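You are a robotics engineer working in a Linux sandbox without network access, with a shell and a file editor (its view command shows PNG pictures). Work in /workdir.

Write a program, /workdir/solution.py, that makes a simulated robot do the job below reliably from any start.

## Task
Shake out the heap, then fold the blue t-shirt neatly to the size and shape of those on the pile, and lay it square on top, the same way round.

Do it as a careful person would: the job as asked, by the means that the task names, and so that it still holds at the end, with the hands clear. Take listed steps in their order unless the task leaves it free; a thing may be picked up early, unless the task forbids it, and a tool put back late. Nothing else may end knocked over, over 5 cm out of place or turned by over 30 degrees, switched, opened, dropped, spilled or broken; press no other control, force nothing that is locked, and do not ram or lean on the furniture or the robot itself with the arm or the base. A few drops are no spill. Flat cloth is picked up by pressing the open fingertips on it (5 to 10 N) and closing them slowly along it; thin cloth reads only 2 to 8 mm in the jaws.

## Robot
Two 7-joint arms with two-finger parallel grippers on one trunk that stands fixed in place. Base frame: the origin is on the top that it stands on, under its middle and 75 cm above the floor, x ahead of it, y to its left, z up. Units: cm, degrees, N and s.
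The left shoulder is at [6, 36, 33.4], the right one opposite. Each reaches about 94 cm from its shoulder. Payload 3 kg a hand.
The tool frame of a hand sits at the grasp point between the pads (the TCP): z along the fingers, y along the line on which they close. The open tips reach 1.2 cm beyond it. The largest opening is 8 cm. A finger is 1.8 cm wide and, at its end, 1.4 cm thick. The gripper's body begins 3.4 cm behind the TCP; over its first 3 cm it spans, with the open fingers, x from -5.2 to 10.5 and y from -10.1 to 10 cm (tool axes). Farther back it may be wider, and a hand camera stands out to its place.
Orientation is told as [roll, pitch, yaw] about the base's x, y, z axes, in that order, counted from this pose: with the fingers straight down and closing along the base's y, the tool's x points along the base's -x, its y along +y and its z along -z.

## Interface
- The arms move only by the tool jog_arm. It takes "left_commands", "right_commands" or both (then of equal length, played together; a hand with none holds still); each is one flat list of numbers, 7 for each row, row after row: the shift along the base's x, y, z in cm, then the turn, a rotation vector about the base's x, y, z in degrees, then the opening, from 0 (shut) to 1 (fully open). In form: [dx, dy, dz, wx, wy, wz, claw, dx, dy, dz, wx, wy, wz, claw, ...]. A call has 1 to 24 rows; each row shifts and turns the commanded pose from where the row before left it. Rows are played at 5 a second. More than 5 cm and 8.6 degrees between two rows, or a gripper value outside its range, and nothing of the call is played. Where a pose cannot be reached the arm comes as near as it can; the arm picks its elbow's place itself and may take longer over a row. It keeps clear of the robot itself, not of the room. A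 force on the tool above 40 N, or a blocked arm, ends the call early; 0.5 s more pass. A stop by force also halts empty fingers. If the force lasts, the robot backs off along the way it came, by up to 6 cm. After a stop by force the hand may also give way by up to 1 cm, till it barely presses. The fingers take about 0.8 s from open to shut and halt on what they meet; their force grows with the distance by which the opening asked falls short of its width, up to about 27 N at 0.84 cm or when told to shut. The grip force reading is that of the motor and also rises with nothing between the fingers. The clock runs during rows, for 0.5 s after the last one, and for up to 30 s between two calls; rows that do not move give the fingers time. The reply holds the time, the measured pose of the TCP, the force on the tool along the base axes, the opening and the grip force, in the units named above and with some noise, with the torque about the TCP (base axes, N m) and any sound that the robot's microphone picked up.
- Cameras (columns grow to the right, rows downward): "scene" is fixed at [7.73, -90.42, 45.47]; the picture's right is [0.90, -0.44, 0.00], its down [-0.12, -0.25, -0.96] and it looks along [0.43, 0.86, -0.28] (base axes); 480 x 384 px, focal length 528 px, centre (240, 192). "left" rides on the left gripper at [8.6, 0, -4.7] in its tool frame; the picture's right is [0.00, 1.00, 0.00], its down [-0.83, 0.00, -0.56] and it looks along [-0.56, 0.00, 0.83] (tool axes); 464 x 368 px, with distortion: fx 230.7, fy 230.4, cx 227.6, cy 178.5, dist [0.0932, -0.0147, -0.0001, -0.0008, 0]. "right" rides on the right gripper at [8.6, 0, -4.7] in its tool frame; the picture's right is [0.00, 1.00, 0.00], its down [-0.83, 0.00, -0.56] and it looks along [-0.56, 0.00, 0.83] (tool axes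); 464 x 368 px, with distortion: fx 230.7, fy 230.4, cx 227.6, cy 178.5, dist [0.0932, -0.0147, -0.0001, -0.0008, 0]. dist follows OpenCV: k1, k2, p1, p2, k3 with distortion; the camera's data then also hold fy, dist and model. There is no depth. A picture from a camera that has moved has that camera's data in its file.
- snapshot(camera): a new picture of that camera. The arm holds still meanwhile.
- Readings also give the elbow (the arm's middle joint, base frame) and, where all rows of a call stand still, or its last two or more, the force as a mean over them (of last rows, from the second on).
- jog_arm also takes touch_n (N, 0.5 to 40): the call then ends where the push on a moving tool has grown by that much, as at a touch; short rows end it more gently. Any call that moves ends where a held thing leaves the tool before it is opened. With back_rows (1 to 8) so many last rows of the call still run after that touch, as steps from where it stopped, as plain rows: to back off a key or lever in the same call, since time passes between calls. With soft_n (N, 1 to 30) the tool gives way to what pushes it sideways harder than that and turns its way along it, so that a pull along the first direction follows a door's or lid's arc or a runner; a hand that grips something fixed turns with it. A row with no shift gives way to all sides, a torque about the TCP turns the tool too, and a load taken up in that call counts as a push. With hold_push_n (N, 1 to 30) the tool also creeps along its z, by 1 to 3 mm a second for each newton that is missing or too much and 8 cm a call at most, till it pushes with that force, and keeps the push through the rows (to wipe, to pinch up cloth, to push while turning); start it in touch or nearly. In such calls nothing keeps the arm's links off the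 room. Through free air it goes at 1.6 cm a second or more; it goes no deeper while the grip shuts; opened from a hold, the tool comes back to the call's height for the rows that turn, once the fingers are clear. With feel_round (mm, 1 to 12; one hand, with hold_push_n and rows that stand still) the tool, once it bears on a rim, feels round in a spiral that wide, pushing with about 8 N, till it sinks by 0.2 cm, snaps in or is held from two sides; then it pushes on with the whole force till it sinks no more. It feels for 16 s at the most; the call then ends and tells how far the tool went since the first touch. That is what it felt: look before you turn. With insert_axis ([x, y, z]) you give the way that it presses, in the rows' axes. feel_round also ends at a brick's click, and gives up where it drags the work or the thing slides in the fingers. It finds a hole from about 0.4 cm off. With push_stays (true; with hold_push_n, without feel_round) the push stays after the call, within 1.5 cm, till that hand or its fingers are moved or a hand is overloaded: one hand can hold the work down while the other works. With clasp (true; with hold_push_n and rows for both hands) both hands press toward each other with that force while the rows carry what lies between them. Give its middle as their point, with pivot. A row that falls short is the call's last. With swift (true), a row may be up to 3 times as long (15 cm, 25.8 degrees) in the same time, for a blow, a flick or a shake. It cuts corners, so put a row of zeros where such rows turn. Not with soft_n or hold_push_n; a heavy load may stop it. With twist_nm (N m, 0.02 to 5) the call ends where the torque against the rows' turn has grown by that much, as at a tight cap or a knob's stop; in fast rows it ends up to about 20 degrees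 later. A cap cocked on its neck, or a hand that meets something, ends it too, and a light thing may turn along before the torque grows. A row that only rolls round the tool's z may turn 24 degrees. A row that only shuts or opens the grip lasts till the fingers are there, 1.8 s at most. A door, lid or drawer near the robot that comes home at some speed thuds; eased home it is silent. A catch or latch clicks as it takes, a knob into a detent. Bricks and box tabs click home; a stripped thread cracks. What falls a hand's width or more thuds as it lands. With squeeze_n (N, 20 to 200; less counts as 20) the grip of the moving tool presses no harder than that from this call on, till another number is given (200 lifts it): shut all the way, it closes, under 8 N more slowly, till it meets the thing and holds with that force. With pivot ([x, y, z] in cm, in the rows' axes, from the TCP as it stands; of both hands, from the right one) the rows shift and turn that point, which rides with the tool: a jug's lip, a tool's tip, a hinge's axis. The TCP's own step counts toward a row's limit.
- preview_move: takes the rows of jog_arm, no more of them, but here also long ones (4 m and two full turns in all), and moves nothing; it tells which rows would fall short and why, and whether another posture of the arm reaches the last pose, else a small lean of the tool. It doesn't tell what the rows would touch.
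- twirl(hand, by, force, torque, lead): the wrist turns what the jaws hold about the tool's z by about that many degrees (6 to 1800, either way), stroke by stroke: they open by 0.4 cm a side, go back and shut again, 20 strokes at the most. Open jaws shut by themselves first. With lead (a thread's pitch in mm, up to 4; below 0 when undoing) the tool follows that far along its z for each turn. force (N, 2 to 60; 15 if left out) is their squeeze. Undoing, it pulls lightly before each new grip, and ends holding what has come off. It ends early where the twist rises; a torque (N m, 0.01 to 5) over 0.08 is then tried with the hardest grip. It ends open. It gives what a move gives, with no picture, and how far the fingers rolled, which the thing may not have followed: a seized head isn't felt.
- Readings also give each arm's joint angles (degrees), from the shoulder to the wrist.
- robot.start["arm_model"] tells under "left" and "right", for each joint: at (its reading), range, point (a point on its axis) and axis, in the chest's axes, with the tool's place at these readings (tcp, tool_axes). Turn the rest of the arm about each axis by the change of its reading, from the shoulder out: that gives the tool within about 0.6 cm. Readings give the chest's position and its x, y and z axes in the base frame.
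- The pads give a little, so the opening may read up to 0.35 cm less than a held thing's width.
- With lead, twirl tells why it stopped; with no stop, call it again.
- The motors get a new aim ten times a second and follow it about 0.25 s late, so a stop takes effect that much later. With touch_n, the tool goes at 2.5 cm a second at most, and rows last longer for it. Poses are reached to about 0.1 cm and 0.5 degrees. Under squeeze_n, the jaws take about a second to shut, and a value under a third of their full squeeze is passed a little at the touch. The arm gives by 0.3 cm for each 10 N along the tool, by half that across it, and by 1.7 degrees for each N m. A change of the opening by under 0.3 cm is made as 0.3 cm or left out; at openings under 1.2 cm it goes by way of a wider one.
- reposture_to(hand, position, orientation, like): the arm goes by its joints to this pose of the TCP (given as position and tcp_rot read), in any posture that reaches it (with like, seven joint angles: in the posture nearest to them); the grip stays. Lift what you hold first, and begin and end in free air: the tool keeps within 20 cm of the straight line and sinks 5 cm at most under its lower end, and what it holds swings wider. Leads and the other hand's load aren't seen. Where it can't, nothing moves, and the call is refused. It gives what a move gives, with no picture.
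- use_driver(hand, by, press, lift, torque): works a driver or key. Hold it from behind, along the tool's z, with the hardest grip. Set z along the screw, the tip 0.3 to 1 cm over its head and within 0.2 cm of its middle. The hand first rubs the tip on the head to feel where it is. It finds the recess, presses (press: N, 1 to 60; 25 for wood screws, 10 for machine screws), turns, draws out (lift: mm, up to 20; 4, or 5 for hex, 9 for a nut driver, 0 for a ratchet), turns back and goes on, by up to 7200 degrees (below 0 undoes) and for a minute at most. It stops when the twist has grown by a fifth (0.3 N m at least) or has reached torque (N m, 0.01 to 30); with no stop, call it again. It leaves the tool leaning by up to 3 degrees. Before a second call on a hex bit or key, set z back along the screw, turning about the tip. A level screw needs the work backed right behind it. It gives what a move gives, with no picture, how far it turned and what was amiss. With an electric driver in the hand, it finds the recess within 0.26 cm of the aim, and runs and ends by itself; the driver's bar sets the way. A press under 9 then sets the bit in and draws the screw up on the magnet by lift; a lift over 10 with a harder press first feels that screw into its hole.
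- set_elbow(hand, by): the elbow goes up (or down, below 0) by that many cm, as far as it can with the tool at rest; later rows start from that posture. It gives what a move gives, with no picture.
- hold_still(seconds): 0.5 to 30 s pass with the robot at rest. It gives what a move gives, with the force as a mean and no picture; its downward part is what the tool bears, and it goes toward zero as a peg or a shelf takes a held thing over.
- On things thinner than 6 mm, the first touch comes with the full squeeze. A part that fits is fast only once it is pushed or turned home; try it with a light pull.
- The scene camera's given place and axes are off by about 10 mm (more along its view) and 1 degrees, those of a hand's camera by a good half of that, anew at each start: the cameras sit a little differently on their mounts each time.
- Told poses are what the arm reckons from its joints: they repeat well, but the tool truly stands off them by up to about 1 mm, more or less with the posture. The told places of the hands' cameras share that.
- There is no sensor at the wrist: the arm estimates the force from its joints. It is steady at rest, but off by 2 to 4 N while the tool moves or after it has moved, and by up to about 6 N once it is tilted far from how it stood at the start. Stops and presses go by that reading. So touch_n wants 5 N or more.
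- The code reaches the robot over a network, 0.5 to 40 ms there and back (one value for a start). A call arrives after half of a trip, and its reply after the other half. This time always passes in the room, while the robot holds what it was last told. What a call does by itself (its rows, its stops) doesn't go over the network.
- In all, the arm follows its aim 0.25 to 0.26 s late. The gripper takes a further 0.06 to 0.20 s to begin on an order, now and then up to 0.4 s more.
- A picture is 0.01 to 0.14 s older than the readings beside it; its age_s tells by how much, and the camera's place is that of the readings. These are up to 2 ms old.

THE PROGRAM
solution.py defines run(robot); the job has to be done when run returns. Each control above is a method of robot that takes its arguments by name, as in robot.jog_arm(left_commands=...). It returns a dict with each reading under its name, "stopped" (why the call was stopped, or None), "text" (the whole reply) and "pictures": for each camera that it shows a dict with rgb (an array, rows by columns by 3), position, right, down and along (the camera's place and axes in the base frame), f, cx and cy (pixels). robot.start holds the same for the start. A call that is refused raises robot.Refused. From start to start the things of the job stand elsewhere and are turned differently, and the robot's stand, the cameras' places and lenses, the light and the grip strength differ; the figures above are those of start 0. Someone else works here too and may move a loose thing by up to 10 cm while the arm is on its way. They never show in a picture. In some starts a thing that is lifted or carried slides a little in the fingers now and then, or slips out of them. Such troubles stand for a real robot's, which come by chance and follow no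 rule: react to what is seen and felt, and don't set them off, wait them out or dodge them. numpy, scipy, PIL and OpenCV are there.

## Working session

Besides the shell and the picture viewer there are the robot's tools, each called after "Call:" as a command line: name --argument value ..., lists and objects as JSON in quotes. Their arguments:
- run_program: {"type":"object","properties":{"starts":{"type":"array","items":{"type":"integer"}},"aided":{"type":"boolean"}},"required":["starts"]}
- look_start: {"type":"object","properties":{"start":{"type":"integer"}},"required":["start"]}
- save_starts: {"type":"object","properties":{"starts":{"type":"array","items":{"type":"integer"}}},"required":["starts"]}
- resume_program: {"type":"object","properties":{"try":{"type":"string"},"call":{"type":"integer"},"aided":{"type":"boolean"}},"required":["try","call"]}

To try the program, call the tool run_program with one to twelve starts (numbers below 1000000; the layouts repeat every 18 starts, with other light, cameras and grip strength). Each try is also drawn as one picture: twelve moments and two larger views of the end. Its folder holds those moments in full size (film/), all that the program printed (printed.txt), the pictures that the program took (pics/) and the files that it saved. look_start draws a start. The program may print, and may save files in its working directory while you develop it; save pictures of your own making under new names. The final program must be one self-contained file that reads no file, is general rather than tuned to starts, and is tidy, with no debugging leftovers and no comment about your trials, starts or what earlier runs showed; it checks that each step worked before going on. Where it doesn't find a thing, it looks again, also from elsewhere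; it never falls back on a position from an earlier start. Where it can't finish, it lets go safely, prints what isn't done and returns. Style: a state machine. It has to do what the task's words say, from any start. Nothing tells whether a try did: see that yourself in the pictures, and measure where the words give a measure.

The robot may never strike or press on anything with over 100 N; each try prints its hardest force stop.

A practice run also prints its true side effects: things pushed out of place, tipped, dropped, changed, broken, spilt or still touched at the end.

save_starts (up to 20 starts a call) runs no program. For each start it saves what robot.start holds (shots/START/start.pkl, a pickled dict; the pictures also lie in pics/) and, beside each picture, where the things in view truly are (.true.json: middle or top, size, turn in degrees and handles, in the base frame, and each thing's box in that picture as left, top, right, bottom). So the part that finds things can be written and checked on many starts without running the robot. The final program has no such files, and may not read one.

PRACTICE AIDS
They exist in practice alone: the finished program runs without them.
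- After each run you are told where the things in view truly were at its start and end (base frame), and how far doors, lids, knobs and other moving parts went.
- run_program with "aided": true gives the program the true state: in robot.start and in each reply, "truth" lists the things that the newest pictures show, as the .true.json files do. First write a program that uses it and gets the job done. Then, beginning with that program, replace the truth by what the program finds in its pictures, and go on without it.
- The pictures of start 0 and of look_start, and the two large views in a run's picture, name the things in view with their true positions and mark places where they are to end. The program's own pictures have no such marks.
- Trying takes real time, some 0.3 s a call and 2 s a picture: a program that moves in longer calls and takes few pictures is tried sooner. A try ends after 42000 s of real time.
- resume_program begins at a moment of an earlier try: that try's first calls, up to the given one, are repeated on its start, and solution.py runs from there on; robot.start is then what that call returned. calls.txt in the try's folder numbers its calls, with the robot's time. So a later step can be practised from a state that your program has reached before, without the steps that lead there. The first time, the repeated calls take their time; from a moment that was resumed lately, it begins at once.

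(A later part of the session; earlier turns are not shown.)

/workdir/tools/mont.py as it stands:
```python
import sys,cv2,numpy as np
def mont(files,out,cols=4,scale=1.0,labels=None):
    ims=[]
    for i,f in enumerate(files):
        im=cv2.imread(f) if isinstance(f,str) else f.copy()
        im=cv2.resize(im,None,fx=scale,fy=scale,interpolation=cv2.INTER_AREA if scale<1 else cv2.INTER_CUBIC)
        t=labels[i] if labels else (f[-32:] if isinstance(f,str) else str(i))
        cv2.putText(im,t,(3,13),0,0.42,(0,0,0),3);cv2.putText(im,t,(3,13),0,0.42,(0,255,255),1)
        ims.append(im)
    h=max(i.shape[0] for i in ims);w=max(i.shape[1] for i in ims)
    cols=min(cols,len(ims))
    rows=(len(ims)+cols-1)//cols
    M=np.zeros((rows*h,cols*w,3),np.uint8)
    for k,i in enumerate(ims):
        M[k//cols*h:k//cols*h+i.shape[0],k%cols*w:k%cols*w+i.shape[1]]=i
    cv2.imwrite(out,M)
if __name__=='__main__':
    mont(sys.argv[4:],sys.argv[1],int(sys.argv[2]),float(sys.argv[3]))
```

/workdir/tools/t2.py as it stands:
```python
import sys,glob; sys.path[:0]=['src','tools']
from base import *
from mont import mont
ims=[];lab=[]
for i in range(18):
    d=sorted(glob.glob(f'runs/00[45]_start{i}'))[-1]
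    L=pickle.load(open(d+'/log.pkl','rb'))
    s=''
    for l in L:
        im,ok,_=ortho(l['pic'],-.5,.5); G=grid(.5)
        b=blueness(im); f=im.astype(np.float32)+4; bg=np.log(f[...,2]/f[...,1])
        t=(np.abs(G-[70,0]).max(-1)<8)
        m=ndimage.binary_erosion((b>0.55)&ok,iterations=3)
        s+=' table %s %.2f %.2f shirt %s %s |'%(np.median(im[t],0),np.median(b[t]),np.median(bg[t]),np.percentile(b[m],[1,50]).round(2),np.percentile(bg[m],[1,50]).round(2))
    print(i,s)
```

View /workdir/view/a.png

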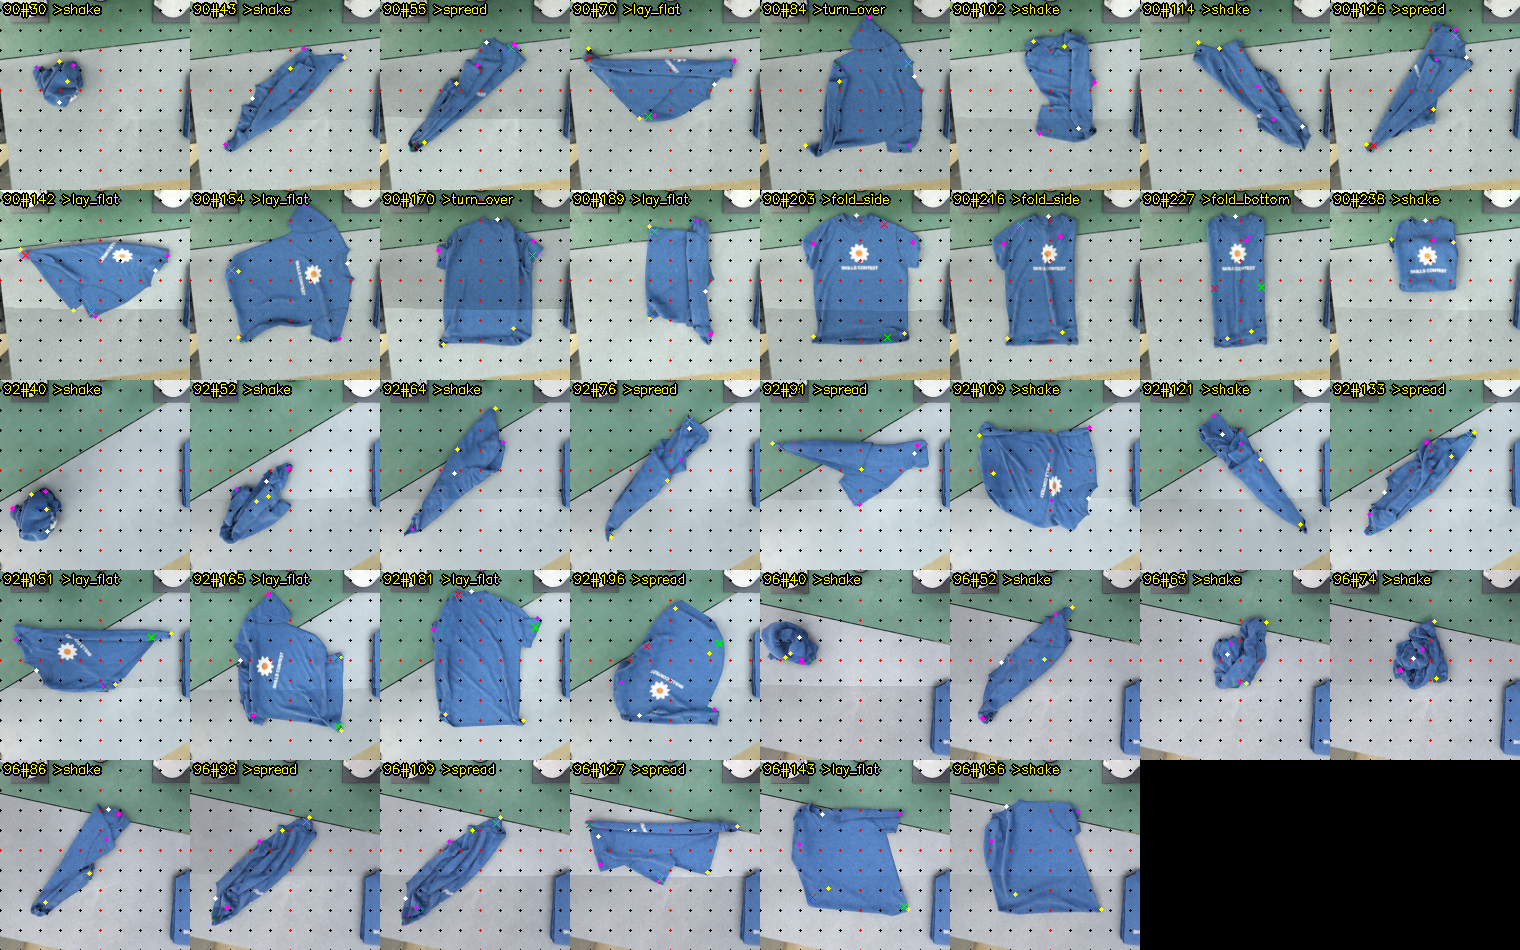

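```bash
cd /workdir; ls; wc -l s/*.py; cat s/1_arms.py
```

```text
__pycache__
pics
runs
s
shots
solution.py
src
start0
tools
view
   347 s/1_arms.py
   291 s/2_vision.py
   128 s/3_pile.py
   475 s/4_job.py
  1241 s/core.py
  1322 s/coredev.py
    81 s/dev.py
    22 s/t1.py
    12 s/t2.py
  3919 total
"""Shake out a heaped t-shirt, fold it like those on the pile and lay it square on top.

The job is a state machine (class Job). The shirt is shaken out, spread by two corners until its
hem lies free, and laid face up by the hem. Its sides and then its lower half are folded under.
Both hands are needed to move the folded shirt, so the pile is slid to where both reach it, the
shirt is drawn onto it, and the pile is slid back to its place. The left hand's camera checks every
step, and what it shows decides the next one.

Units are cm, degrees and N. Points and directions in the table's plane are complex numbers x + iy.
"""
import itertools
import math
from collections import Counter, namedtuple

import cv2
import numpy as np
from scipy import ndimage, optimize
from scipy.sparse.csgraph import dijkstra
from scipy.spatial.transform import Rotation

# The robot
HANDS = ("left", "right")
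OTHER = {"left": "right", "right": "left"}
SIDE = {"left": 1, "right": -1}
SHOULDER = {"left": 6 + 36j, "right": 6 - 36j}
SHOULDER_Z = 33.4
HAND_LENGTH = 20.7             # from the wrist to the grasp point
WRIST_OFFSET = 8.8             # from the wrist to the tool's axis
WRIST_SPAN = (26.0, 69.5)      # how near to its shoulder and how far from it a wrist may be
FINGERTIP = 1.2                # beyond the grasp point
WIDE = 8.0                     # the largest opening
REST = {"left": 35 + 52j, "right": 39 - 45j}

# The shirt
SHIRT_LENGTH = 67.5            # from the collar's tips to the hem
HEM_WIDTH = 48.0
EMBLEM_DROP = 21.7             # from the collar's tips to the middle of the emblem
PILE_HEIGHT = 3.9
FOLDED_HEIGHT = 2.6
ROUNDING = 0.7 + 0.8j           # what the rounded edges of a folded shirt add to the size of its top

# How far inward and how high a fold's line is lifted, so that what lies beyond it comes under
HEM_LIFT = (22, 14)
SLEEVE_LIFT = (25, 20)
BOTTOM_LIFT = (32, 29)
TAPER = 1.3                    # how much more of each side goes under at the hem than at the shoulder

# Where both arms can work together
WORK_AREA = (10 - 48j, 10 + 35j, 48 + 35j, 62 + 31j, 86 + 30j, 86 - 48j)
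SPREAD_Y = -5.0


class Trouble(Exception):
    """A step went wrong; letting go and looking again may mend it."""


class GiveUp(Exception):
    """The job cannot be finished."""


# ---------------------------------------------------------------------------------- geometry

def unit(vector):
    return vector / np.maximum(np.abs(vector), 1e-9)


def heading(vector):
    return np.degrees(np.angle(vector))


def toward(degrees):
    return np.exp(1j * np.radians(degrees))


def wrap(degrees, period=360.0):
    return (degrees + period / 2) % period - period / 2


def azimuth(hand, spot):
    return heading(spot - SHOULDER[hand])


def overreach(hand, spot, z, lean):
    """By how much the wrist would be too near or too far, with the fingers leaning so."""
    tilt = np.radians(np.abs(lean))
    level, upright = unit(lean) * np.sin(tilt), -np.cos(tilt)
    out = spot - SHOULDER[hand] - HAND_LENGTH * level
    up = z - SHOULDER_Z - HAND_LENGTH * upright
    along = np.real(out * np.conj(level)) + up * upright
    across = np.sqrt(np.maximum(np.abs(out) ** 2 + up ** 2 - along ** 2, 0))
    span = np.hypot(along, across - WRIST_OFFSET)
    return np.maximum(0, np.maximum(WRIST_SPAN[0] - span, span - WRIST_SPAN[1]))


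def least_lean(hand, spot, z, floor=0.0):
    """The smallest lean that reaches the spot and keeps the gripper's body above the floor."""
    limit = int(min(90, 20 + 5 * max(0, z - floor - 2)))
    leans = unit(spot - SHOULDER[hand]) * np.array(sorted(range(-min(limit, 40), limit + 1), key=abs))
    return leans[np.argmin(overreach(hand, spot, z, leans))]


def reaches(hand, spot):
    return overreach(hand, spot, 2, least_lean(hand, spot, 2)) < 1.2


def pose(hand, spot, z, yaw, opening, lean=None):
    """A hand's pose: x, y, z, yaw, the fingers' lean toward x and y, and the opening."""
    lean = least_lean(hand, spot, z) if lean is None else complex(lean)
    return np.array([spot.real, spot.imag, z, yaw, lean.real, lean.imag, opening])


def raised(hand_pose, by):
    return hand_pose + [0, 0, by, 0, 0, 0, 0]


def jaw_yaw(hand, spot, crease):
    """The easier of the two yaws at which the jaws close across this direction."""
    easiest = azimuth(hand, spot) - 20 * SIDE[hand]
    return easiest + wrap(heading(crease) - easiest, 180)


def attitude(hand_pose):
    _, _, _, yaw, lean_x, lean_y, _ = hand_pose
    return (Rotation.from_rotvec([lean_y, -lean_x, 0], degrees=True)
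            * Rotation.from_euler("z", yaw, degrees=True))


def share_out(first, second):
    """Which hand takes which of two spots, or None where they cannot be held together."""
    for left, right in sorted([(first, second), (second, first)], key=lambda pair: -pair[0].imag):
        uncrossed = left.imag - right.imag > -11
        if uncrossed and abs(left - right) > 20 and reaches("left", left) and reaches("right", right):
            return {"left": left, "right": right}
    return None


# -------------------------------------------------------------------------------------- arms

class Arms:
    """Moves both hands through poses and handles cloth with them."""

    def __init__(self, robot):
        self.robot = robot
        self.table_z = 0.0
        self.at = {}
        for hand in HANDS:
            spot = complex(*robot.start[hand + "_position"][:2])
            yaw = azimuth(hand, spot) + SIDE[hand] * robot.start[hand + "_joint angles"][6]
            self.at[hand] = pose(hand, spot, 0, yaw, robot.start[hand + "_opening"])
        self.read(robot.start)

    def read(self, reply):
        self.reply = reply
        for hand, now in self.at.items():
            turn = Rotation.from_euler("xyz", reply[hand + "_tcp_rot"], degrees=True)
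            x, y, z = turn.apply([0, 0, -1])
            lean = unit(complex(x, y)) * math.degrees(math.acos(np.clip(-z, -1, 1)))
            upright = Rotation.from_rotvec([-lean.imag, lean.real, 0], degrees=True) * turn
            yaw = now[3] + wrap(upright.as_rotvec(degrees=True)[2] - now[3])
            self.at[hand] = np.array([*reply[hand + "_position"], yaw, lean.real, lean.imag, now[6]])

    def spot(self, hand):
        return complex(*self.at[hand][:2])

    def height(self, hand):
        return self.at[hand][2] - self.table_z

    def holds(self, hand):
        return self.at[hand][6] == 0 and self.reply[hand + "_opening"] > 0.1

    def line(self):
        """The middle, heading and length of the line from the right hand to the left one."""
        left, right = self.spot("left"), self.spot("right")
        return (left + right) / 2, 90 + wrap(heading(left - right) - 90), abs(left - right)

    def shifted(self, hand, by=0j, up=0.0, opening=None):
        goal = self.at[hand] + [by.real, by.imag, up, 0, 0, 0, 0]
        if opening is not None:
            goal[6] = opening
        return goal

    def play(self, tracks, **options):
        """Plays one pose a row for each hand; returns the hands that fell short."""
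        for first in range(0, len(next(iter(tracks.values()))), 24):
            commands = {}
            for hand, track in tracks.items():
                rows = commands[hand + "_commands"] = []
                for goal in track[first:first + 24]:
                    shift = goal[:3] - self.at[hand][:3]
                    turn = (attitude(goal) * attitude(self.at[hand]).inv()).as_rotvec(degrees=True)
                    size = max(np.linalg.norm(shift) / 4.99, np.linalg.norm(turn) / 8.59)
                    if size > 1:
                        commands["swift"] = True
                    rows += (np.append(shift, turn) / max(1, size / 3)).tolist()
                    rows.append(float(np.clip(goal[6] / WIDE, 0, 1)))
                    self.at[hand] = goal
            try:
                self.read(self.robot.jog_arm(**commands, **options))
            except self.robot.Refused as refusal:
                self.read(self.reply)
                raise Trouble(f"a move was refused: {refusal}") from refusal
            if self.reply["stopped"] and "touch_n" not in options:
                raise Trouble(self.reply["stopped"])
        return [hand for hand, track in tracks.items()
                if abs(self.spot(hand) - complex(*track[-1][:2])) > 2
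                or np.linalg.norm((self.at[hand] - track[-1])[3:6]) > 12]

    def move(self, *legs, **options):
        """Goes straight from leg to leg. A leg gives poses by hand, and a step or a number of rows."""
        tracks = {hand: [self.at[hand]] for hand in HANDS if any(hand in leg for leg in legs)}
        for leg in legs:
            ways = {hand: leg.get(hand, track[-1]) - track[-1] for hand, track in tracks.items()}
            rows = math.ceil(max(leg.get("rows", 1),
                                 *(np.linalg.norm(way[:3]) / leg.get("step", 12) for way in ways.values()),
                                 *(np.linalg.norm(way[3:6]) / 20 for way in ways.values())))
            for hand, track in tracks.items():
                track += [track[-1] + ways[hand] * (row + 1) / rows for row in range(rows)]
        return self.play({hand: track[1:] for hand, track in tracks.items()}, **options)

    def travel(self, **goals):
        """Takes empty hands through free air, by another posture where the straight way fails."""
        low = {hand: self.shifted(hand, up=14 - self.height(hand)) for hand in goals if self.height(hand) < 12}
        short = self.move(low, goals) if low else self.move(goals)
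        for hand, goal in goals.items():
            _, raise_angle, roll = self.reply[hand + "_joint angles"][:3]
            twisted = abs(roll) > 70 or goal[2] > 30 and abs(roll * math.sin(math.radians(raise_angle))) > 22
            if hand in short or twisted:
                self.reposture(hand, goal, needed=hand in short)

    def reposture(self, hand, goal, needed):
        facing = azimuth(hand, complex(*goal[:2]))
        elbow_up = [-SIDE[hand] * facing, 10, 0, 110, 0, 60, SIDE[hand] * (goal[3] - facing)]
        try:
            reply = self.robot.reposture_to(hand=hand, position=goal[:3].tolist(),
                                            orientation=attitude(goal).as_euler("xyz", degrees=True).tolist(),
                                            like=[float(angle) for angle in elbow_up])
        except self.robot.Refused as refusal:
            if needed:
                raise Trouble(f"the {hand} hand cannot get there: {refusal}") from refusal
        else:
            self.at[hand] = goal
            self.read(reply)

    def rest(self, hand):
        return pose(hand, REST[hand], 40, -20 * SIDE[hand], WIDE)

    def feel_table(self, spot):
        self.travel(left=pose("left", spot, 12, 0, WIDE))
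        self.move({"left": pose("left", spot, 2.8, 0, WIDE), "step": 2.5})
        self.move({"left": self.shifted("left", up=-4), "step": 0.2}, touch_n=6)
        if not self.reply["stopped"]:
            raise Trouble("the table was not felt")
        self.table_z = self.at["left"][2] - FINGERTIP

    def pinch(self, grips, opening=4.0, thickness=0.8):
        """Presses the open fingertips on the cloth and closes them. grips: (spot, yaw) by hand.

        A hand that has to lean is turned so that both its fingertips still meet the table together.
        """
        down = {}
        for hand, (spot, yaw) in grips.items():
            lean, facing = least_lean(hand, spot, 2), azimuth(hand, spot)
            turn = np.clip(yaw - facing, -160, 160)
            if abs(turn) < 140 and abs(lean * math.sin(math.radians(turn))) > 4:
                turn = math.copysign(math.degrees(math.asin(4 / abs(lean))), turn)
            z = self.table_z + FINGERTIP + thickness + 0.02 * abs(lean)
            down[hand] = pose(hand, spot, z, facing + turn, opening, lean)
        self.travel(**{hand: raised(down[hand], 10) if hand in grips else self.rest(hand) for hand in HANDS})
        self.move({**{hand: raised(goal, 2) for hand, goal in down.items()}, "step": 4.5}, {**down, "step": 2.1})
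        closing = [{hand: self.shifted(hand, opening=width) for hand in grips} for width in (0.7 * opening, 1.5, 0)]
        try:
            self.move({**{hand: self.shifted(hand) for hand in grips}, "rows": 2 + 3 * thickness}, *closing,
                      hold_push_n=7)
        except Trouble:
            self.move({hand: self.shifted(hand, up=0.3, opening=0) for hand in grips}, {"rows": 3})
        self.check_hold(grips)

    def pinch_pair(self, spots, **how):
        """Pinches two spots so that both creases lie along the line between them."""
        course = 90 + wrap(heading(spots["left"] - spots["right"]) - 90)
        self.pinch({"left": (spots["left"], course - 180), "right": (spots["right"], course)}, **how)

    def check_hold(self, hands):
        for hand in hands:
            if not self.holds(hand):
                raise Trouble(f"the {hand} hand holds no cloth")

    def sweep(self, ways, floor=0.0):
        """Takes held cloth through one (spot, height, yaw) a row, leaning the hands as they need."""
        tracks = {}
        for hand, way in ways.items():
            lean = complex(*self.at[hand][4:6])
            tracks[hand] = []
            for spot, height, yaw in way:
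                z = self.table_z + height
                change = least_lean(hand, spot, z, self.table_z + floor) - lean
                lean += unit(change) * min(abs(change), 16)
                tracks[hand].append(pose(hand, spot, z, yaw, 0, lean))
        self.play(tracks)
        self.check_hold(ways)

    def lead(self, stops, steps):
        """Leads each holding hand straight through its (spot, height) stops, at one step a leg."""
        ways = {hand: [(self.spot(hand), self.height(hand), self.at[hand][3])] for hand in stops}
        for leg, step in enumerate(steps):
            moves = {hand: (stops[hand][leg][0] - way[-1][0], stops[hand][leg][1] - way[-1][1])
                     for hand, way in ways.items()}
            rows = max(1, *(math.ceil(math.hypot(abs(by), up) / step) for by, up in moves.values()))
            for hand, (by, up) in moves.items():
                spot, height, yaw = ways[hand][-1]
                ways[hand] += [(spot + by * part, height + up * part, yaw)
                               for part in np.arange(1, rows + 1) / rows]
        self.sweep({hand: way[1:] for hand, way in ways.items()})

    def carry(self, *stops, floor=0.0):
        """Carries the line between both hands through (middle, heading, length, height, step) stops."""
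        now = np.array([*self.line(), (self.height("left") + self.height("right")) / 2])
        twist = {hand: self.at[hand][3] - now[1].real for hand in HANDS}
        ways = {hand: [] for hand in HANDS}
        for *goal, step in stops:
            change = np.abs(goal - now)
            farthest = math.hypot(change[0], change[3]) + (change[2] + math.radians(change[1]) * goal[2]) / 2
            for middle, *rest in np.linspace(now, goal, max(1, math.ceil(farthest / step)) + 1)[1:]:
                course, length, height = np.real(rest)
                for hand in HANDS:
                    ways[hand].append((middle + SIDE[hand] * toward(course) * length / 2, height, course + twist[hand]))
            now = np.array(goal)
        self.sweep(ways, floor)

    def tension(self):
        pull = np.subtract(self.reply["right_force"], self.reply["left_force"]) / 2
        return (complex(*pull[:2]) / toward(self.line()[1])).real

    def tauten(self, longest):
        """Parts the hands until the cloth between them pulls; returns a length just short of that."""
        while self.tension() < 3 and self.line()[2] < longest:
            apart = toward(self.line()[1]) * (1.3 if self.tension() < 1.5 else 0.7)
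            if self.move({hand: self.shifted(hand, SIDE[hand] * apart) for hand in HANDS}):
                break
            longest -= 0.1
        return self.line()[2] - 1 - min(self.tension(), 15) / 6

    def release(self, opening=3.5):
        shut = [hand for hand in HANDS if self.at[hand][6] < 1]
        if shut:
            self.move({hand: self.shifted(hand, opening=opening) for hand in shut},
                      {**{hand: self.shifted(hand, up=6, opening=opening) for hand in shut}, "step": 3})
```

```bash
cd /workdir; cat s/2_vision.py
```

```text
# ------------------------------------------------------------------------------------ seeing

CELL = 0.3
GRID = np.arange(0, 118, CELL)[:, None] + 1j * np.arange(-80, 100, CELL)
FINGER_ROW = 235               # the fingers show below this row of a hand's picture

Place = namedtuple("Place", "spot angle")
Camera = namedtuple("Camera", "mount grey")


def project(picture, mount, spots, z):
    """Columns and rows of points; mount corrects the camera's told place and axes."""
    axes = np.array([picture["right"], picture["down"], picture["along"]])
    world = np.stack(np.broadcast_arrays(np.real(spots), np.imag(spots), z), axis=-1) - picture["position"]
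    local = (world @ axes.T - mount[:3]) @ Rotation.from_rotvec(mount[3:], degrees=True).as_matrix()
    x, y = (local[..., k] / np.maximum(local[..., 2], 1e-3) for k in (0, 1))
    k1, k2, p1, p2, k3 = picture.get("dist", np.zeros(5))
    r2 = np.minimum(x * x + y * y, 3)
    bulge = 1 + r2 * (k1 + r2 * (k2 + r2 * k3))
    return (picture["cx"] + picture["f"] * (x * bulge + 2 * p1 * x * y + p2 * (r2 + 2 * x * x)),
            picture["cy"] + picture.get("fy", picture["f"]) * (y * bulge + 2 * p2 * x * y + p1 * (r2 + 2 * y * y)))


def tints(rgb):
    """Log blue over red, log blue over green and log brightness."""
    red, green, blue = np.moveaxis(np.log(cv2.GaussianBlur(rgb.astype(np.float32), (0, 0), 0.6) + 6), -1, 0)
    return np.stack([blue - red, blue - green, green], axis=-1)


def table_tint(picture):
    """The tint of the grey table in a picture of the work area, which tells the camera's colour cast."""
    column, row = project(picture, np.zeros(6), np.arange(50, 85)[:, None] + 1j * np.arange(-25, 35), 0)
    tint = cv2.remap(tints(picture["rgb"]), column.astype(np.float32), row.astype(np.float32), cv2.INTER_NEAREST,
                     borderMode=cv2.BORDER_REPLICATE)
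    return np.median(tint[tint[..., 0] < np.percentile(tint[..., 0], 25) + 0.2], axis=0)


def cells(spots):
    """The grid's (column, row) of each spot."""
    index = (np.asarray(spots) - GRID[0, 0]) / CELL
    return np.round(np.stack([index.imag, index.real], axis=-1)).astype(np.int32)


def sample(layer, spots):
    column, row = np.moveaxis(cells(spots), -1, 0)
    return layer[np.clip(row, 0, GRID.shape[0] - 1), np.clip(column, 0, GRID.shape[1] - 1)]


def polygon(corners):
    return cv2.fillPoly(np.zeros(GRID.shape, np.uint8), [cells(corners)], 1) > 0


def hull(spots):
    return cv2.fillConvexPoly(np.zeros(GRID.shape, np.uint8), cv2.convexHull(cells(spots)), 1) > 0


def clearance(mask):
    """How far each cell is from the mask."""
    return cv2.distanceTransform((~mask).astype(np.uint8), cv2.DIST_L2, 5) * CELL


def blobs(mask, least_area):
    """The mask's connected parts, the largest first."""
    labels, _ = ndimage.label(ndimage.binary_opening(mask))
    areas = np.bincount(labels.ravel())[1:] * CELL ** 2
    return [labels == k + 1 for k in np.argsort(-areas) if areas[k] > least_area]


def rectangle(place, size, margin=0.0):
    """The corners of a rectangle whose size is length + i width."""
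    half = size / 2 + margin * (1 + 1j)
    return place.spot + toward(place.angle) * np.array([half, -half.conjugate(), -half, half.conjugate()])


def turned(place, by):
    return Place(place.spot, place.angle + by)


def relative(place, frame):
    return Place((place.spot - frame.spot) / toward(frame.angle), place.angle - frame.angle)


class Plan:
    """What some pictures show of a level plane, drawn from straight above."""

    def __init__(self, pictures, camera, z):
        tint = np.zeros(GRID.shape + (3,), np.float32)
        self.seen = np.zeros(GRID.shape, bool)
        for picture in pictures:
            column, row = (part.astype(np.float32) for part in project(picture, camera.mount, GRID, z))
            fresh = (column > 0) & (column < picture["rgb"].shape[1] - 1) & (row > 0) & (row < FINGER_ROW) & ~self.seen
            tint[fresh] = cv2.remap(tints(picture["rgb"]), column, row, cv2.INTER_LINEAR)[fresh] - camera.grey
            self.seen |= fresh
        self.blueness, over_green, brightness = np.moveaxis(tint, -1, 0)
        self.cloth = ndimage.binary_fill_holes((self.blueness > 0.23) & (over_green > 0.1))
        self.grey = self.seen & (np.abs(self.blueness) < 0.14) & (np.abs(over_green) < 0.08) & (brightness > -0.5)

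    def prints(self):
        """Each shirt print in view: the emblem's orange middle and the way from it to the lettering."""
        inside = clearance(~self.cloth) > 1
        found = []
        for blob in blobs(inside & (self.blueness < -0.4), 5):
            emblem = GRID[blob].mean()
            ring = inside & (np.abs(np.abs(GRID - emblem) - 9.6) < 3.2)
            letters = GRID[ring & (self.blueness < 0.7 * np.median(self.blueness[ring]))] - emblem
            axis = unit(letters.sum())
            for band in (3.5, 2.0):
                letters = letters[np.abs((letters / axis).real - 7.7) < band]
                if len(letters) * CELL ** 2 < 10:
                    break
                across = 1j * unit(np.sqrt(np.mean((letters - letters.mean()) ** 2)))
                axis = across if (across / axis).real > 0 else -across
            else:
                found.append(Place(emblem, heading(axis)))
        return found

    def print_near(self, spot, within):
        near = [found for found in self.prints() if abs(found.spot - spot) < within]
        return min(near, key=lambda found: abs(found.spot - spot), default=None)


def fit_mount(pictures, grey, emblem, z):
    """The correction of the camera's mount under which all pictures agree on where the emblem is."""
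    level = np.zeros(6)
    sightings = []
    for picture in pictures:
        found = Plan([picture], Camera(level, grey), z).print_near(emblem, 6)
        if found:
            sightings.append((picture, project(picture, level, found.spot, z)))

    def misfit(guess):
        spot = emblem + complex(*guess[6:8])
        pixels = [np.subtract(project(picture, guess[:6], spot, z + guess[8]), seen) for picture, seen in sightings]
        return np.concatenate([*np.divide(pixels, 0.5), guess[:6] / 0.5, guess[8:] / 0.2])

    if len(sightings) >= 4:
        fit = optimize.least_squares(misfit, np.zeros(9))
        if np.abs(fit.fun).max() < 6:
            return fit.x[:6]
    raise Trouble("the pictures of the pile do not agree")


class Shirt:
    """The shirt's silhouette as it lies."""

    def __init__(self, mask, plan):
        self.mask = mask
        self.spots = GRID[mask]
        self.area = len(self.spots) * CELL ** 2
        contour = max(cv2.findContours(mask.astype(np.uint8), cv2.RETR_EXTERNAL, cv2.CHAIN_APPROX_NONE)[0], key=len)
        self.corners = GRID[tuple(cv2.approxPolyDP(contour, 1 / CELL, True)[:, 0, ::-1].T)]
        self.print = next((found for found in plan.prints() if sample(mask, found.spot)), None)
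        self.face_up = np.count_nonzero(mask & (plan.blueness < 0.1)) * CELL ** 2 > 25

    def ends(self):
        return max(itertools.combinations(self.corners, 2), key=lambda pair: abs(pair[0] - pair[1]))

    def length(self):
        return abs(np.subtract(*self.ends()))

    def tip(self, direction):
        return self.corners[np.argmax((self.corners / direction).real)]

    def inward(self, corner):
        return unit(self.spots[np.abs(self.spots - corner) < 8].mean() - corner)

    def grip(self, corner, misses=0):
        """Where to pinch a corner: the farther in, the more pointed it is."""
        angle = np.count_nonzero(np.abs(self.spots - corner) < 14) * CELL ** 2 / (14 ** 2 / 2)
        return corner + (np.interp(math.degrees(angle), (45, 70), (4.2, 2.6)) + 1.5 * misses) * self.inward(corner)

    def cover(self, origin, axis, along, across):
        """The share of a rectangle, given in axes from the origin, that the shirt covers."""
        local = np.arange(*along)[:, None] + 1j * np.arange(*across)
        return sample(self.mask, origin + axis * local).mean()

    def edges(self, shortest, longest):
        """The straight edges as (start, direction, length), with the shirt to their left."""
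        for start, end in itertools.permutations(self.corners, 2):
            axis, length = unit(end - start), abs(end - start)
            if (shortest < length < longest and self.cover(start, axis, (5, length - 5), (2.5, 4)) > 0.93
                    and self.cover(start, axis, (-3, length + 3), (-7, -3)) < 0.03):
                yield start, axis, length

    def free_hem(self):
        """Two grips at the corners of a hem that lies free between straight sides."""
        def fit(edge):
            start, axis, width = edge
            beside = max(self.cover(start, axis, ends, (0, 16)) for ends in ((-9, -4), (width + 4, width + 9)))
            askew = self.print and abs(wrap(heading(-1j * axis) - self.print.angle)) > 30
            return self.cover(start, axis, (2, width - 2), (2, 18)) - beside - abs(width - HEM_WIDTH) / 60 - bool(askew)

        grips = []
        for start, axis, width in sorted((edge for edge in self.edges(42, 53) if fit(edge) > 0.85), key=fit)[::-1]:
            local = np.linspace(0.15, 0.85, 25)[:, None] * width + 1j * np.arange(-5, 5, 0.1)
            edge = local[np.arange(25), sample(self.mask, start + axis * local).argmax(axis=1)]
            axis *= unit(1 + 1j * np.polyfit(edge.real, edge.imag, 1)[0])
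            near = (self.spots - start) / axis
            near = near[near.imag < 10]
            first, second = (near[np.argmin(near.imag + side * near.real)] for side in (1, -1))
            level = 1j * (max(first.imag, second.imag) + 2)
            grips.append((start + axis * (first.real + 1.7 + level), start + axis * (second.real - 1.7 + level)))
        return grips

    def hem_below_print(self):
        """Two grips at the corners that lie farthest below the print of a shirt that is mostly open."""
        if not self.print or self.area < 2000:
            return []
        corners = [self.tip(toward(self.print.angle + side * 40)) for side in (1, -1)]
        return [tuple(map(self.grip, corners))] if 33 < abs(corners[0] - corners[1]) < 53 else []

    def hanging_hem(self, held):
        """Two grips at the ends of the longest edge that slants away from one of two spots that were held."""
        grips = []
        for start, axis, length in sorted(self.edges(27, 52), key=lambda edge: -edge[2]):
            corners = start, start + axis * length
            slant = abs(wrap(heading(axis / (held[0] - held[1])), 180))
            if 30 < slant < 70 and np.abs(np.subtract.outer(corners, held)).min() < 8:
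                grips.append(tuple(map(self.grip, corners)))
        return grips


class Front:
    """A silhouette with its print up, measured down from the collar's tips and across to the left."""

    DOWN = np.arange(-6, 76, CELL)
    ACROSS = np.arange(-42, 42, CELL)

    def __init__(self, mask, shirt_print):
        self.mask = mask
        self.emblem = shirt_print.spot
        self.axis = toward(shirt_print.angle)
        self.neck = self.emblem - EMBLEM_DROP * self.axis
        local = self.local(GRID[mask])
        self.tips = []
        for side in (1, -1):
            collar = local[np.abs(side * local.imag - 7.5) < 3.5]
            self.tips.append(self.spot(collar[collar.real < collar.real.min() + 0.6].mean() - 0.3))
        self.neck = np.mean(self.tips)
        self.axis = unit(self.axis + unit(self.emblem - self.neck))
        self.length = self.bottom(0)

    def local(self, spot):
        return (spot - self.neck) / self.axis

    def spot(self, local):
        return self.neck + self.axis * local

    def collar_shows(self):
        emblem = self.local(self.emblem)
        return abs(abs(self.tips[0] - self.tips[1]) - 14.7) < 2 and abs(emblem - EMBLEM_DROP) < 2

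    def bottom(self, across):
        """How far down the cloth reaches, about this far to the left of the middle."""
        covered = sample(self.mask, self.spot(self.DOWN[:, None] + 1j * (across + np.arange(-3, 3.1))))
        return np.median(np.where(covered, self.DOWN[:, None], 0).max(axis=0)) + CELL / 2

    def edge(self, side, start, end):
        """The points of the left (1) or right (-1) edge between two levels, in the front's own axes."""
        down = np.arange(start, end, 0.5)
        covered = sample(self.mask, self.spot(down[:, None] + 1j * self.ACROSS))
        return down + 1j * side * (np.where(covered, side * self.ACROSS, 0).max(axis=1) + CELL / 2)

    def edge_line(self, side, start, end):
        """That edge as a straight line, across by down, and how far the edge strays from it."""
        edge = self.edge(side, start, end)
        line = np.poly1d(np.polyfit(edge.real, edge.imag, 1))
        return line, np.abs(edge.imag - line(edge.real)).max()

    def folded(self, side):
        return np.abs(self.edge(side, 8, 26).imag).max() < 19

    def packet(self):
        """The place and size of a folded shirt, and how far its edges stray from that rectangle."""
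        slope = np.mean([self.edge_line(side, 6, self.length - 2)[0][1] for side in (1, -1)])
        upright = unit(1 + 1j * slope)
        left, right = ((self.edge(side, 6, self.length - 2) / upright).imag for side in (1, -1))
        middle = complex(self.length / 2, (np.median(left) + np.median(right)) / 2)
        stray = max(np.abs(edge - np.median(edge)).max() for edge in (left, right))
        return (Place(self.spot(middle * upright), heading(self.axis * upright)),
                complex(self.length, np.median(left) - np.median(right)), stray)

    def flaw(self, wanted):
        """How far a folded shirt is from neat, square and the wanted size; 1 is the limit."""
        place, size, stray = self.packet()
        local = (GRID[self.mask] - place.spot) / toward(place.angle)
        collar = (self.neck - place.spot) / toward(place.angle)
        return max(abs(np.ptp(local.real) - wanted.real) / 2.2, abs(np.ptp(local.imag) - wanted.imag) / 2.4,
                   abs(size - wanted) / 2.4, stray / 1.5, abs(collar.imag) / 2)
```

```bash
cd /workdir; cat s/3_pile.py; cat s/dev.py s/t2.py
```

```text
# -------------------------------------------------------------------------- sliding the pile

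PUSH_LEAN = 22.0               # the fingers lean toward the pile, so that they touch only its foot
PUSH_HEIGHT = 1.75
GYRATION = 240.0               # the square of the radius at which the table's friction acts on the pile
FACINGS = np.array([1, 1j, -1, -1j])


class Push:
    """A push with both open fingertips on one side of the pile, which moves it along an arc.

    facing is the push's direction in the pile's axes, offset how far from the side's middle it acts.
    Arrays in their place describe many pushes at once.
    """

    def __init__(self, start, size, facing, length, offset):
        self.start, self.size, self.facing, self.length = start, size, facing, length
        sideways = np.imag(facing) != 0
        most = np.where(sideways, 9, 3)
        self.offset = np.clip(offset, -most, most)
        self.swing = -np.degrees(self.offset * length / GYRATION)
        self.contact = facing * (1j * self.offset - np.where(sideways, size.imag, size.real) / 2 - FINGERTIP)

    @classmethod
    def aimed(cls, start, size, goal):
        """The single push that ends nearest to the goal."""
        way = (goal.spot - start.spot) / toward(start.angle)
        facing = FACINGS[np.round(heading(way) / 90).astype(int) % 4]
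        way = way / facing
        length = np.maximum(np.abs(way), 1)
        trust = length ** 2 / (length ** 2 + 1200)
        swing = trust * 2 * heading(way) + (1 - trust) * (goal.angle - start.angle)
        return cls(start, size, facing, length / np.sinc(swing / 360), -GYRATION * np.radians(swing) / length)

    def pick(self, index):
        spot, angle, *rest = (part[index] for part in
                              np.broadcast_arrays(*self.start, self.facing, self.length, self.offset))
        return Push(Place(spot, angle), self.size, *rest)

    def place(self, part=1.0):
        swing = self.swing * part
        chord = self.facing * self.length * part * np.sinc(swing / 360)
        return Place(self.start.spot + chord * toward(self.start.angle + swing / 2), self.start.angle + swing)

    def fingers(self, part, back=0.0):
        """Where the fingers are after this part of the push, and which way they push."""
        spot, angle = self.place(part)
        return spot + toward(angle) * (self.contact - back * self.facing), toward(angle) * self.facing

    def within_reach(self, hand):
        return sum(overreach(hand, spot, PUSH_HEIGHT, PUSH_LEAN * facing)
                   for spot, facing in (self.fingers(0, 3), self.fingers(0.5), self.fingers(1))) == 0


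class Route:
    """Plans up to three moves that take the pile to a goal, clear of the shirt and on the table."""

    def __init__(self, size, table, shirt, bare):
        self.size, self.bare = size + 0.4 + 0.4j, bare
        self.from_shirt = clearance(shirt)
        self.from_edge = clearance(~table)
        self.from_bench = clearance((GRID.real < 50) & (clearance(table) > 2) & (GRID.imag < 66))

    def fits(self, place):
        fine = sample(self.from_edge, place.spot) > 10
        for corner in rectangle(Place(0, 0), self.size):
            spot = place.spot + toward(place.angle) * corner
            fine &= (sample(self.from_shirt, spot) > 1.2) & (sample(self.from_bench, spot) > 1.2)
        return fine

    def effort(self, push):
        fine = push.within_reach("left") | push.within_reach("right")
        for part in (0, 0.25, 0.5, 0.75, 1):
            fine &= sample(self.from_shirt, push.fingers(part, 5)[0]) > 12
            fine &= sample(self.from_bench, push.fingers(part)[0]) > 5
            fine &= self.fits(push.place(max(part, 0.25)))
        return np.where(fine, 10 + 0.15 * push.length + 0.002 * push.length ** 2 + 0.06 * push.offset ** 2, np.inf)

    def fan(self, start):
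        facing, length, offset = (part.ravel() for part in
                                  np.meshgrid(FACINGS, np.geomspace(3, 45, 14), np.linspace(-9, 9, 9)))
        return Push(start, self.size, facing, length, offset)

    def finish(self, places, goal, miss):
        """The cost of ending at these places, or after one more push from them; miss is 1 at the limit."""
        def flaw(place):
            return 25 * miss(place) ** 2 + 80 * (miss(place) > 0.8)

        last = Push.aimed(places, self.size, goal)
        cost = flaw(last.place())
        promising = cost <= max(100, cost.min())
        cost[promising] += self.effort(last.pick(promising))
        return np.minimum(flaw(places), np.where(promising, cost, np.inf))

    def first_move(self, start, goal, miss):
        """A Push, a Place to drag a bare pile to, or None where nothing would help."""
        fan, direct = self.fan(start), Push.aimed(start, self.size, goal)
        drags = np.append(np.outer([3, 6, 10, 15], toward(np.arange(0, 360, 30))), goal.spot - start.spot)
        dragged = Place(start.spot + drags, np.full(len(drags), start.angle))
        may_drag = self.fits(dragged) & [self.bare and reaches("left", spot) for spot in dragged.spot]
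        places = Place(*(np.hstack(parts) for parts in zip(direct.place(), fan.place(), dragged)))
        cost = np.hstack([self.effort(direct), self.effort(fan), np.where(may_drag, 20 + 2 * np.abs(drags), np.inf)])
        usable = np.flatnonzero(np.isfinite(cost))
        if not len(usable):
            return None
        places = Place(places.spot[usable, None], places.angle[usable, None])
        second = self.fan(places)
        onward = self.finish(second.place(), goal, miss)
        promising = onward < 200
        onward[promising] += self.effort(second.pick(promising))
        onward = np.hstack([np.where(promising, onward, np.inf), self.finish(places, goal, miss)])
        total = cost[usable] + onward.min(axis=1)
        if total.min() > 25 * miss(start) ** 2 + 80:
            return None
        best = usable[np.argmin(total)] - 1
        if best < len(fan.length):
            return direct if best < 0 else fan.pick(best)
        return Place(dragged.spot[best - len(fan.length)], start.angle)


def off_by(goal, along, across, turn):
    """A measure of how far places are from the goal, which is 1 at these leeways."""
    def miss(place):
        way = (place.spot - goal.spot) / toward(goal.angle)
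        return np.sqrt((way.real / along) ** 2 + (way.imag / across) ** 2 + ((place.angle - goal.angle) / turn) ** 2)
    return miss


# ======== development wrapper
import pickle, time, traceback, base64, zlib
def _note(*s):
    with open("notes.txt", "a") as f: print(*s, file=f)
def _r(v, n=1):
    if isinstance(v, dict): return {k: _r(x, n) for k, x in v.items()}
    if isinstance(v, (tuple, list, np.ndarray)) and np.ndim(v) != 0 if not isinstance(v, (tuple, list)) else True: return [_r(x, n) for x in v]
    if isinstance(v, (complex, np.complexfloating)): return (round(float(v.real), n), round(float(v.imag), n))
    if isinstance(v, (float, np.floating, np.ndarray)): return round(float(v), n) if n else int(round(float(v)))
    return v
class Spy:
    def __init__(s, robot, n0=0):
        s.r = robot; s.start = robot.start; s.Refused = robot.Refused; s.n = n0; s.log = []; s.t = robot.start["time_s"]; s.state = ""; s.truth = None
    def __getattr__(s, name):
        def call(**kw):
            t1 = time.time()
            try: rep = getattr(s.r, name)(**kw)
            except s.Refused as e:
                s.n += 1; _note("  #%d %s REFUSED %s" % (s.n, name, str(e)[:200])); raise
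            s.n += 1
            if name == "snapshot":
                pic = dict(rep["pictures"][kw["camera"]]); pic["rgb"] = cv2.imencode(".png", pic["rgb"])[1]
                s.log.append(dict(n=s.n, state=s.state, cam=kw["camera"], pic=pic, truth=rep.get("truth")))
                s.truth = rep.get("truth"); o = ""
                for t in s.truth or []:
                    if t["name"] == "blue t-shirt": o += " shirt %s" % [t.get(k) for k in ("own_corners", "neck", "lies_open", "top_z")]
                    elif t["name"].startswith("folded"): o += " slab %s %s" % (t["centre"], t["yaw"])
                _note("  #%d snap%s" % (s.n, o.replace(", ", ",")))
            elif "time_s" in rep and name != "hold_still":
                hs = [h for h in HANDS if h + "_commands" in kw or kw.get("hand") == h]
                rows = max([len(kw.get(h + "_commands", [])) // 7 for h in HANDS])
                txt = rep.get("text", ""); i = txt.find("short")
                _note(("  #%d %s n=%d%s dt=%.1f t=%.0f re=%.0f " % (s.n, name[:3], rows, "".join(k[0].upper() for k in kw if k in ("swift", "hold_push_n", "touch_n")), rep["time_s"] - s.t, rep["time_s"], time.time() - t1) + " ".join(
                    "%s%s%s F=%s o=%.2f q=%s" % (h[0], _r(rep[h + "_position"]), _r(rep[h + "_tcp_rot"], 0), _r(rep[h + "_force"], 0), rep[h + "_opening"], _r(rep[h + "_joint angles"], 0)) for h in hs)).replace(", ", ",") + (" STOP " + rep["stopped"][:110] if rep["stopped"] else "") + (" SHORT " + txt[max(0, i - 80):i + 160].replace("\n", " ") if i >= 0 else ""))
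                s.t = rep["time_s"]
            return rep
        return call
class Halt(Exception): pass
class Dev(Job):
    stop = staticmethod(lambda job, name: False)
    def memory(s):
        m = {k: v for k, v in s.__dict__.items() if k not in ("robot", "arms", "shirt", "front", "resume", "stop", "home", "pile", "pile_print", "camera", "shirt_print")}
        m.update(camera=s.camera and tuple(s.camera), table_z=s.arms.table_z, places={k: getattr(s, k) and tuple(getattr(s, k)) for k in ("home", "pile", "pile_print", "shirt_print")}, same=s.home is s.pile)
        return zlib.compress(pickle.dumps(m))
    def recall(s, blob):
        m = pickle.loads(zlib.decompress(blob)); s.arms.table_z = m.pop("table_z")
        for k, v in m.pop("places").items(): setattr(s, k, v and Place(*v))
        m["camera"] = m.get("camera") and Camera(*m["camera"])
        if m.pop("same"): s.home = s.pile
        s.__dict__.update(m)
    def step(s, state):
        name = s.robot.state = state.__name__
        _note("STATE %s after #%d t=%.0f grips=%s pile=%s" % (name, s.robot.n, s.robot.t, _r(s.grips) if name not in ("assess", "recover") else "", _r(s.pile)))
        s.robot.log.append(dict(n=s.robot.n, enter=name, memory=s.memory()))
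        if s.stop(s, name): raise Halt()
        def spied():
            try: return state()
            except Trouble as e:
                _note("TROUBLE", name, str(e)[:150]); raise
        spied.__name__ = name
        return Job.step(s, spied)
    def push_pile(s, p):
        _note("PUSH", _r(s.pile), "->", _r(p.place(1)), "off %.1f" % p.offset); Job.push_pile(s, p)
    def drag_pile(s, p):
        _note("DRAG", _r(s.pile), "->", _r(p)); Job.drag_pile(s, p)
    def go(s, state):
        while state: state = s.step(state)
MEMORY = None; CALL0 = 0
def main(job): job.work()
def run(robot):
    spy = Spy(robot, CALL0); job = Dev(spy)
    if MEMORY: job.recall(base64.b64decode(MEMORY))
    try: main(job)
    except Halt: pass
    except Exception:
        _note(traceback.format_exc()); print("EXCEPTION", traceback.format_exc()[-200:])
    finally:
        _note("END t=%.0f home=%s pile=%s size=%s zt=%.2f mount=%s" % (spy.t, _r(job.home), _r(job.pile), _r(job.size), job.arms.table_z, _r(job.camera, 2)))
        print("t=%.0f" % spy.t, " ".join(job.done)); pickle.dump(spy.log, open("log.pkl", "wb"))
LAY={0: [44.9, -18.4], 1: [49.2, -16.3], 2: [69.5, -29.2], 3: [53.1, -15.0], 4: [50.7, -16.8], 5: [49.3, -17.3], 6: [41.2, -31.9], 7: [49.0, -18.4], 8: [44.4, -24.8], 9: [36.6, -38.3], 10: [46.4, -23.6], 11: [36.4, -35.2], 12: [41.3, -27.6], 13: [50.8, -18.2], 14: [51.2, -16.8], 15: [43.8, -24.6], 16: [48.9, -17.1], 17: [51.0, -20.7]}
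def main(job):
    global SLEEVE_LIFT,BOTTOM_LIFT
    c=next((t["centre"] for t in job.robot.start.get("truth",[]) if t["name"]=="blue t-shirt"),[0,0])
    k=min(LAY,key=lambda k:abs(complex(*LAY[k])-complex(*c[:2])))
    SLEEVE_LIFT,BOTTOM_LIFT=[((25,20),(32,29)),((23,17),(34,29)),((25,20),(31,28))][k%3] if k<12 else ((23,17),(32,29)); _note("PARAM",k,SLEEVE_LIFT,BOTTOM_LIFT); print(k,SLEEVE_LIFT,BOTTOM_LIFT)
    fl=Front.flaw
    def flaw(s,w):
        v=fl(s,w); _note("FLAW",_r(v,2),_r(s.packet())); return v/2.2
    Front.flaw=flaw
    job.stop=lambda j,n:j.robot.t>250 and n in("shake","spread") or j.robot.t>480 or j.visits["recover"]>=5
    job.work()
```

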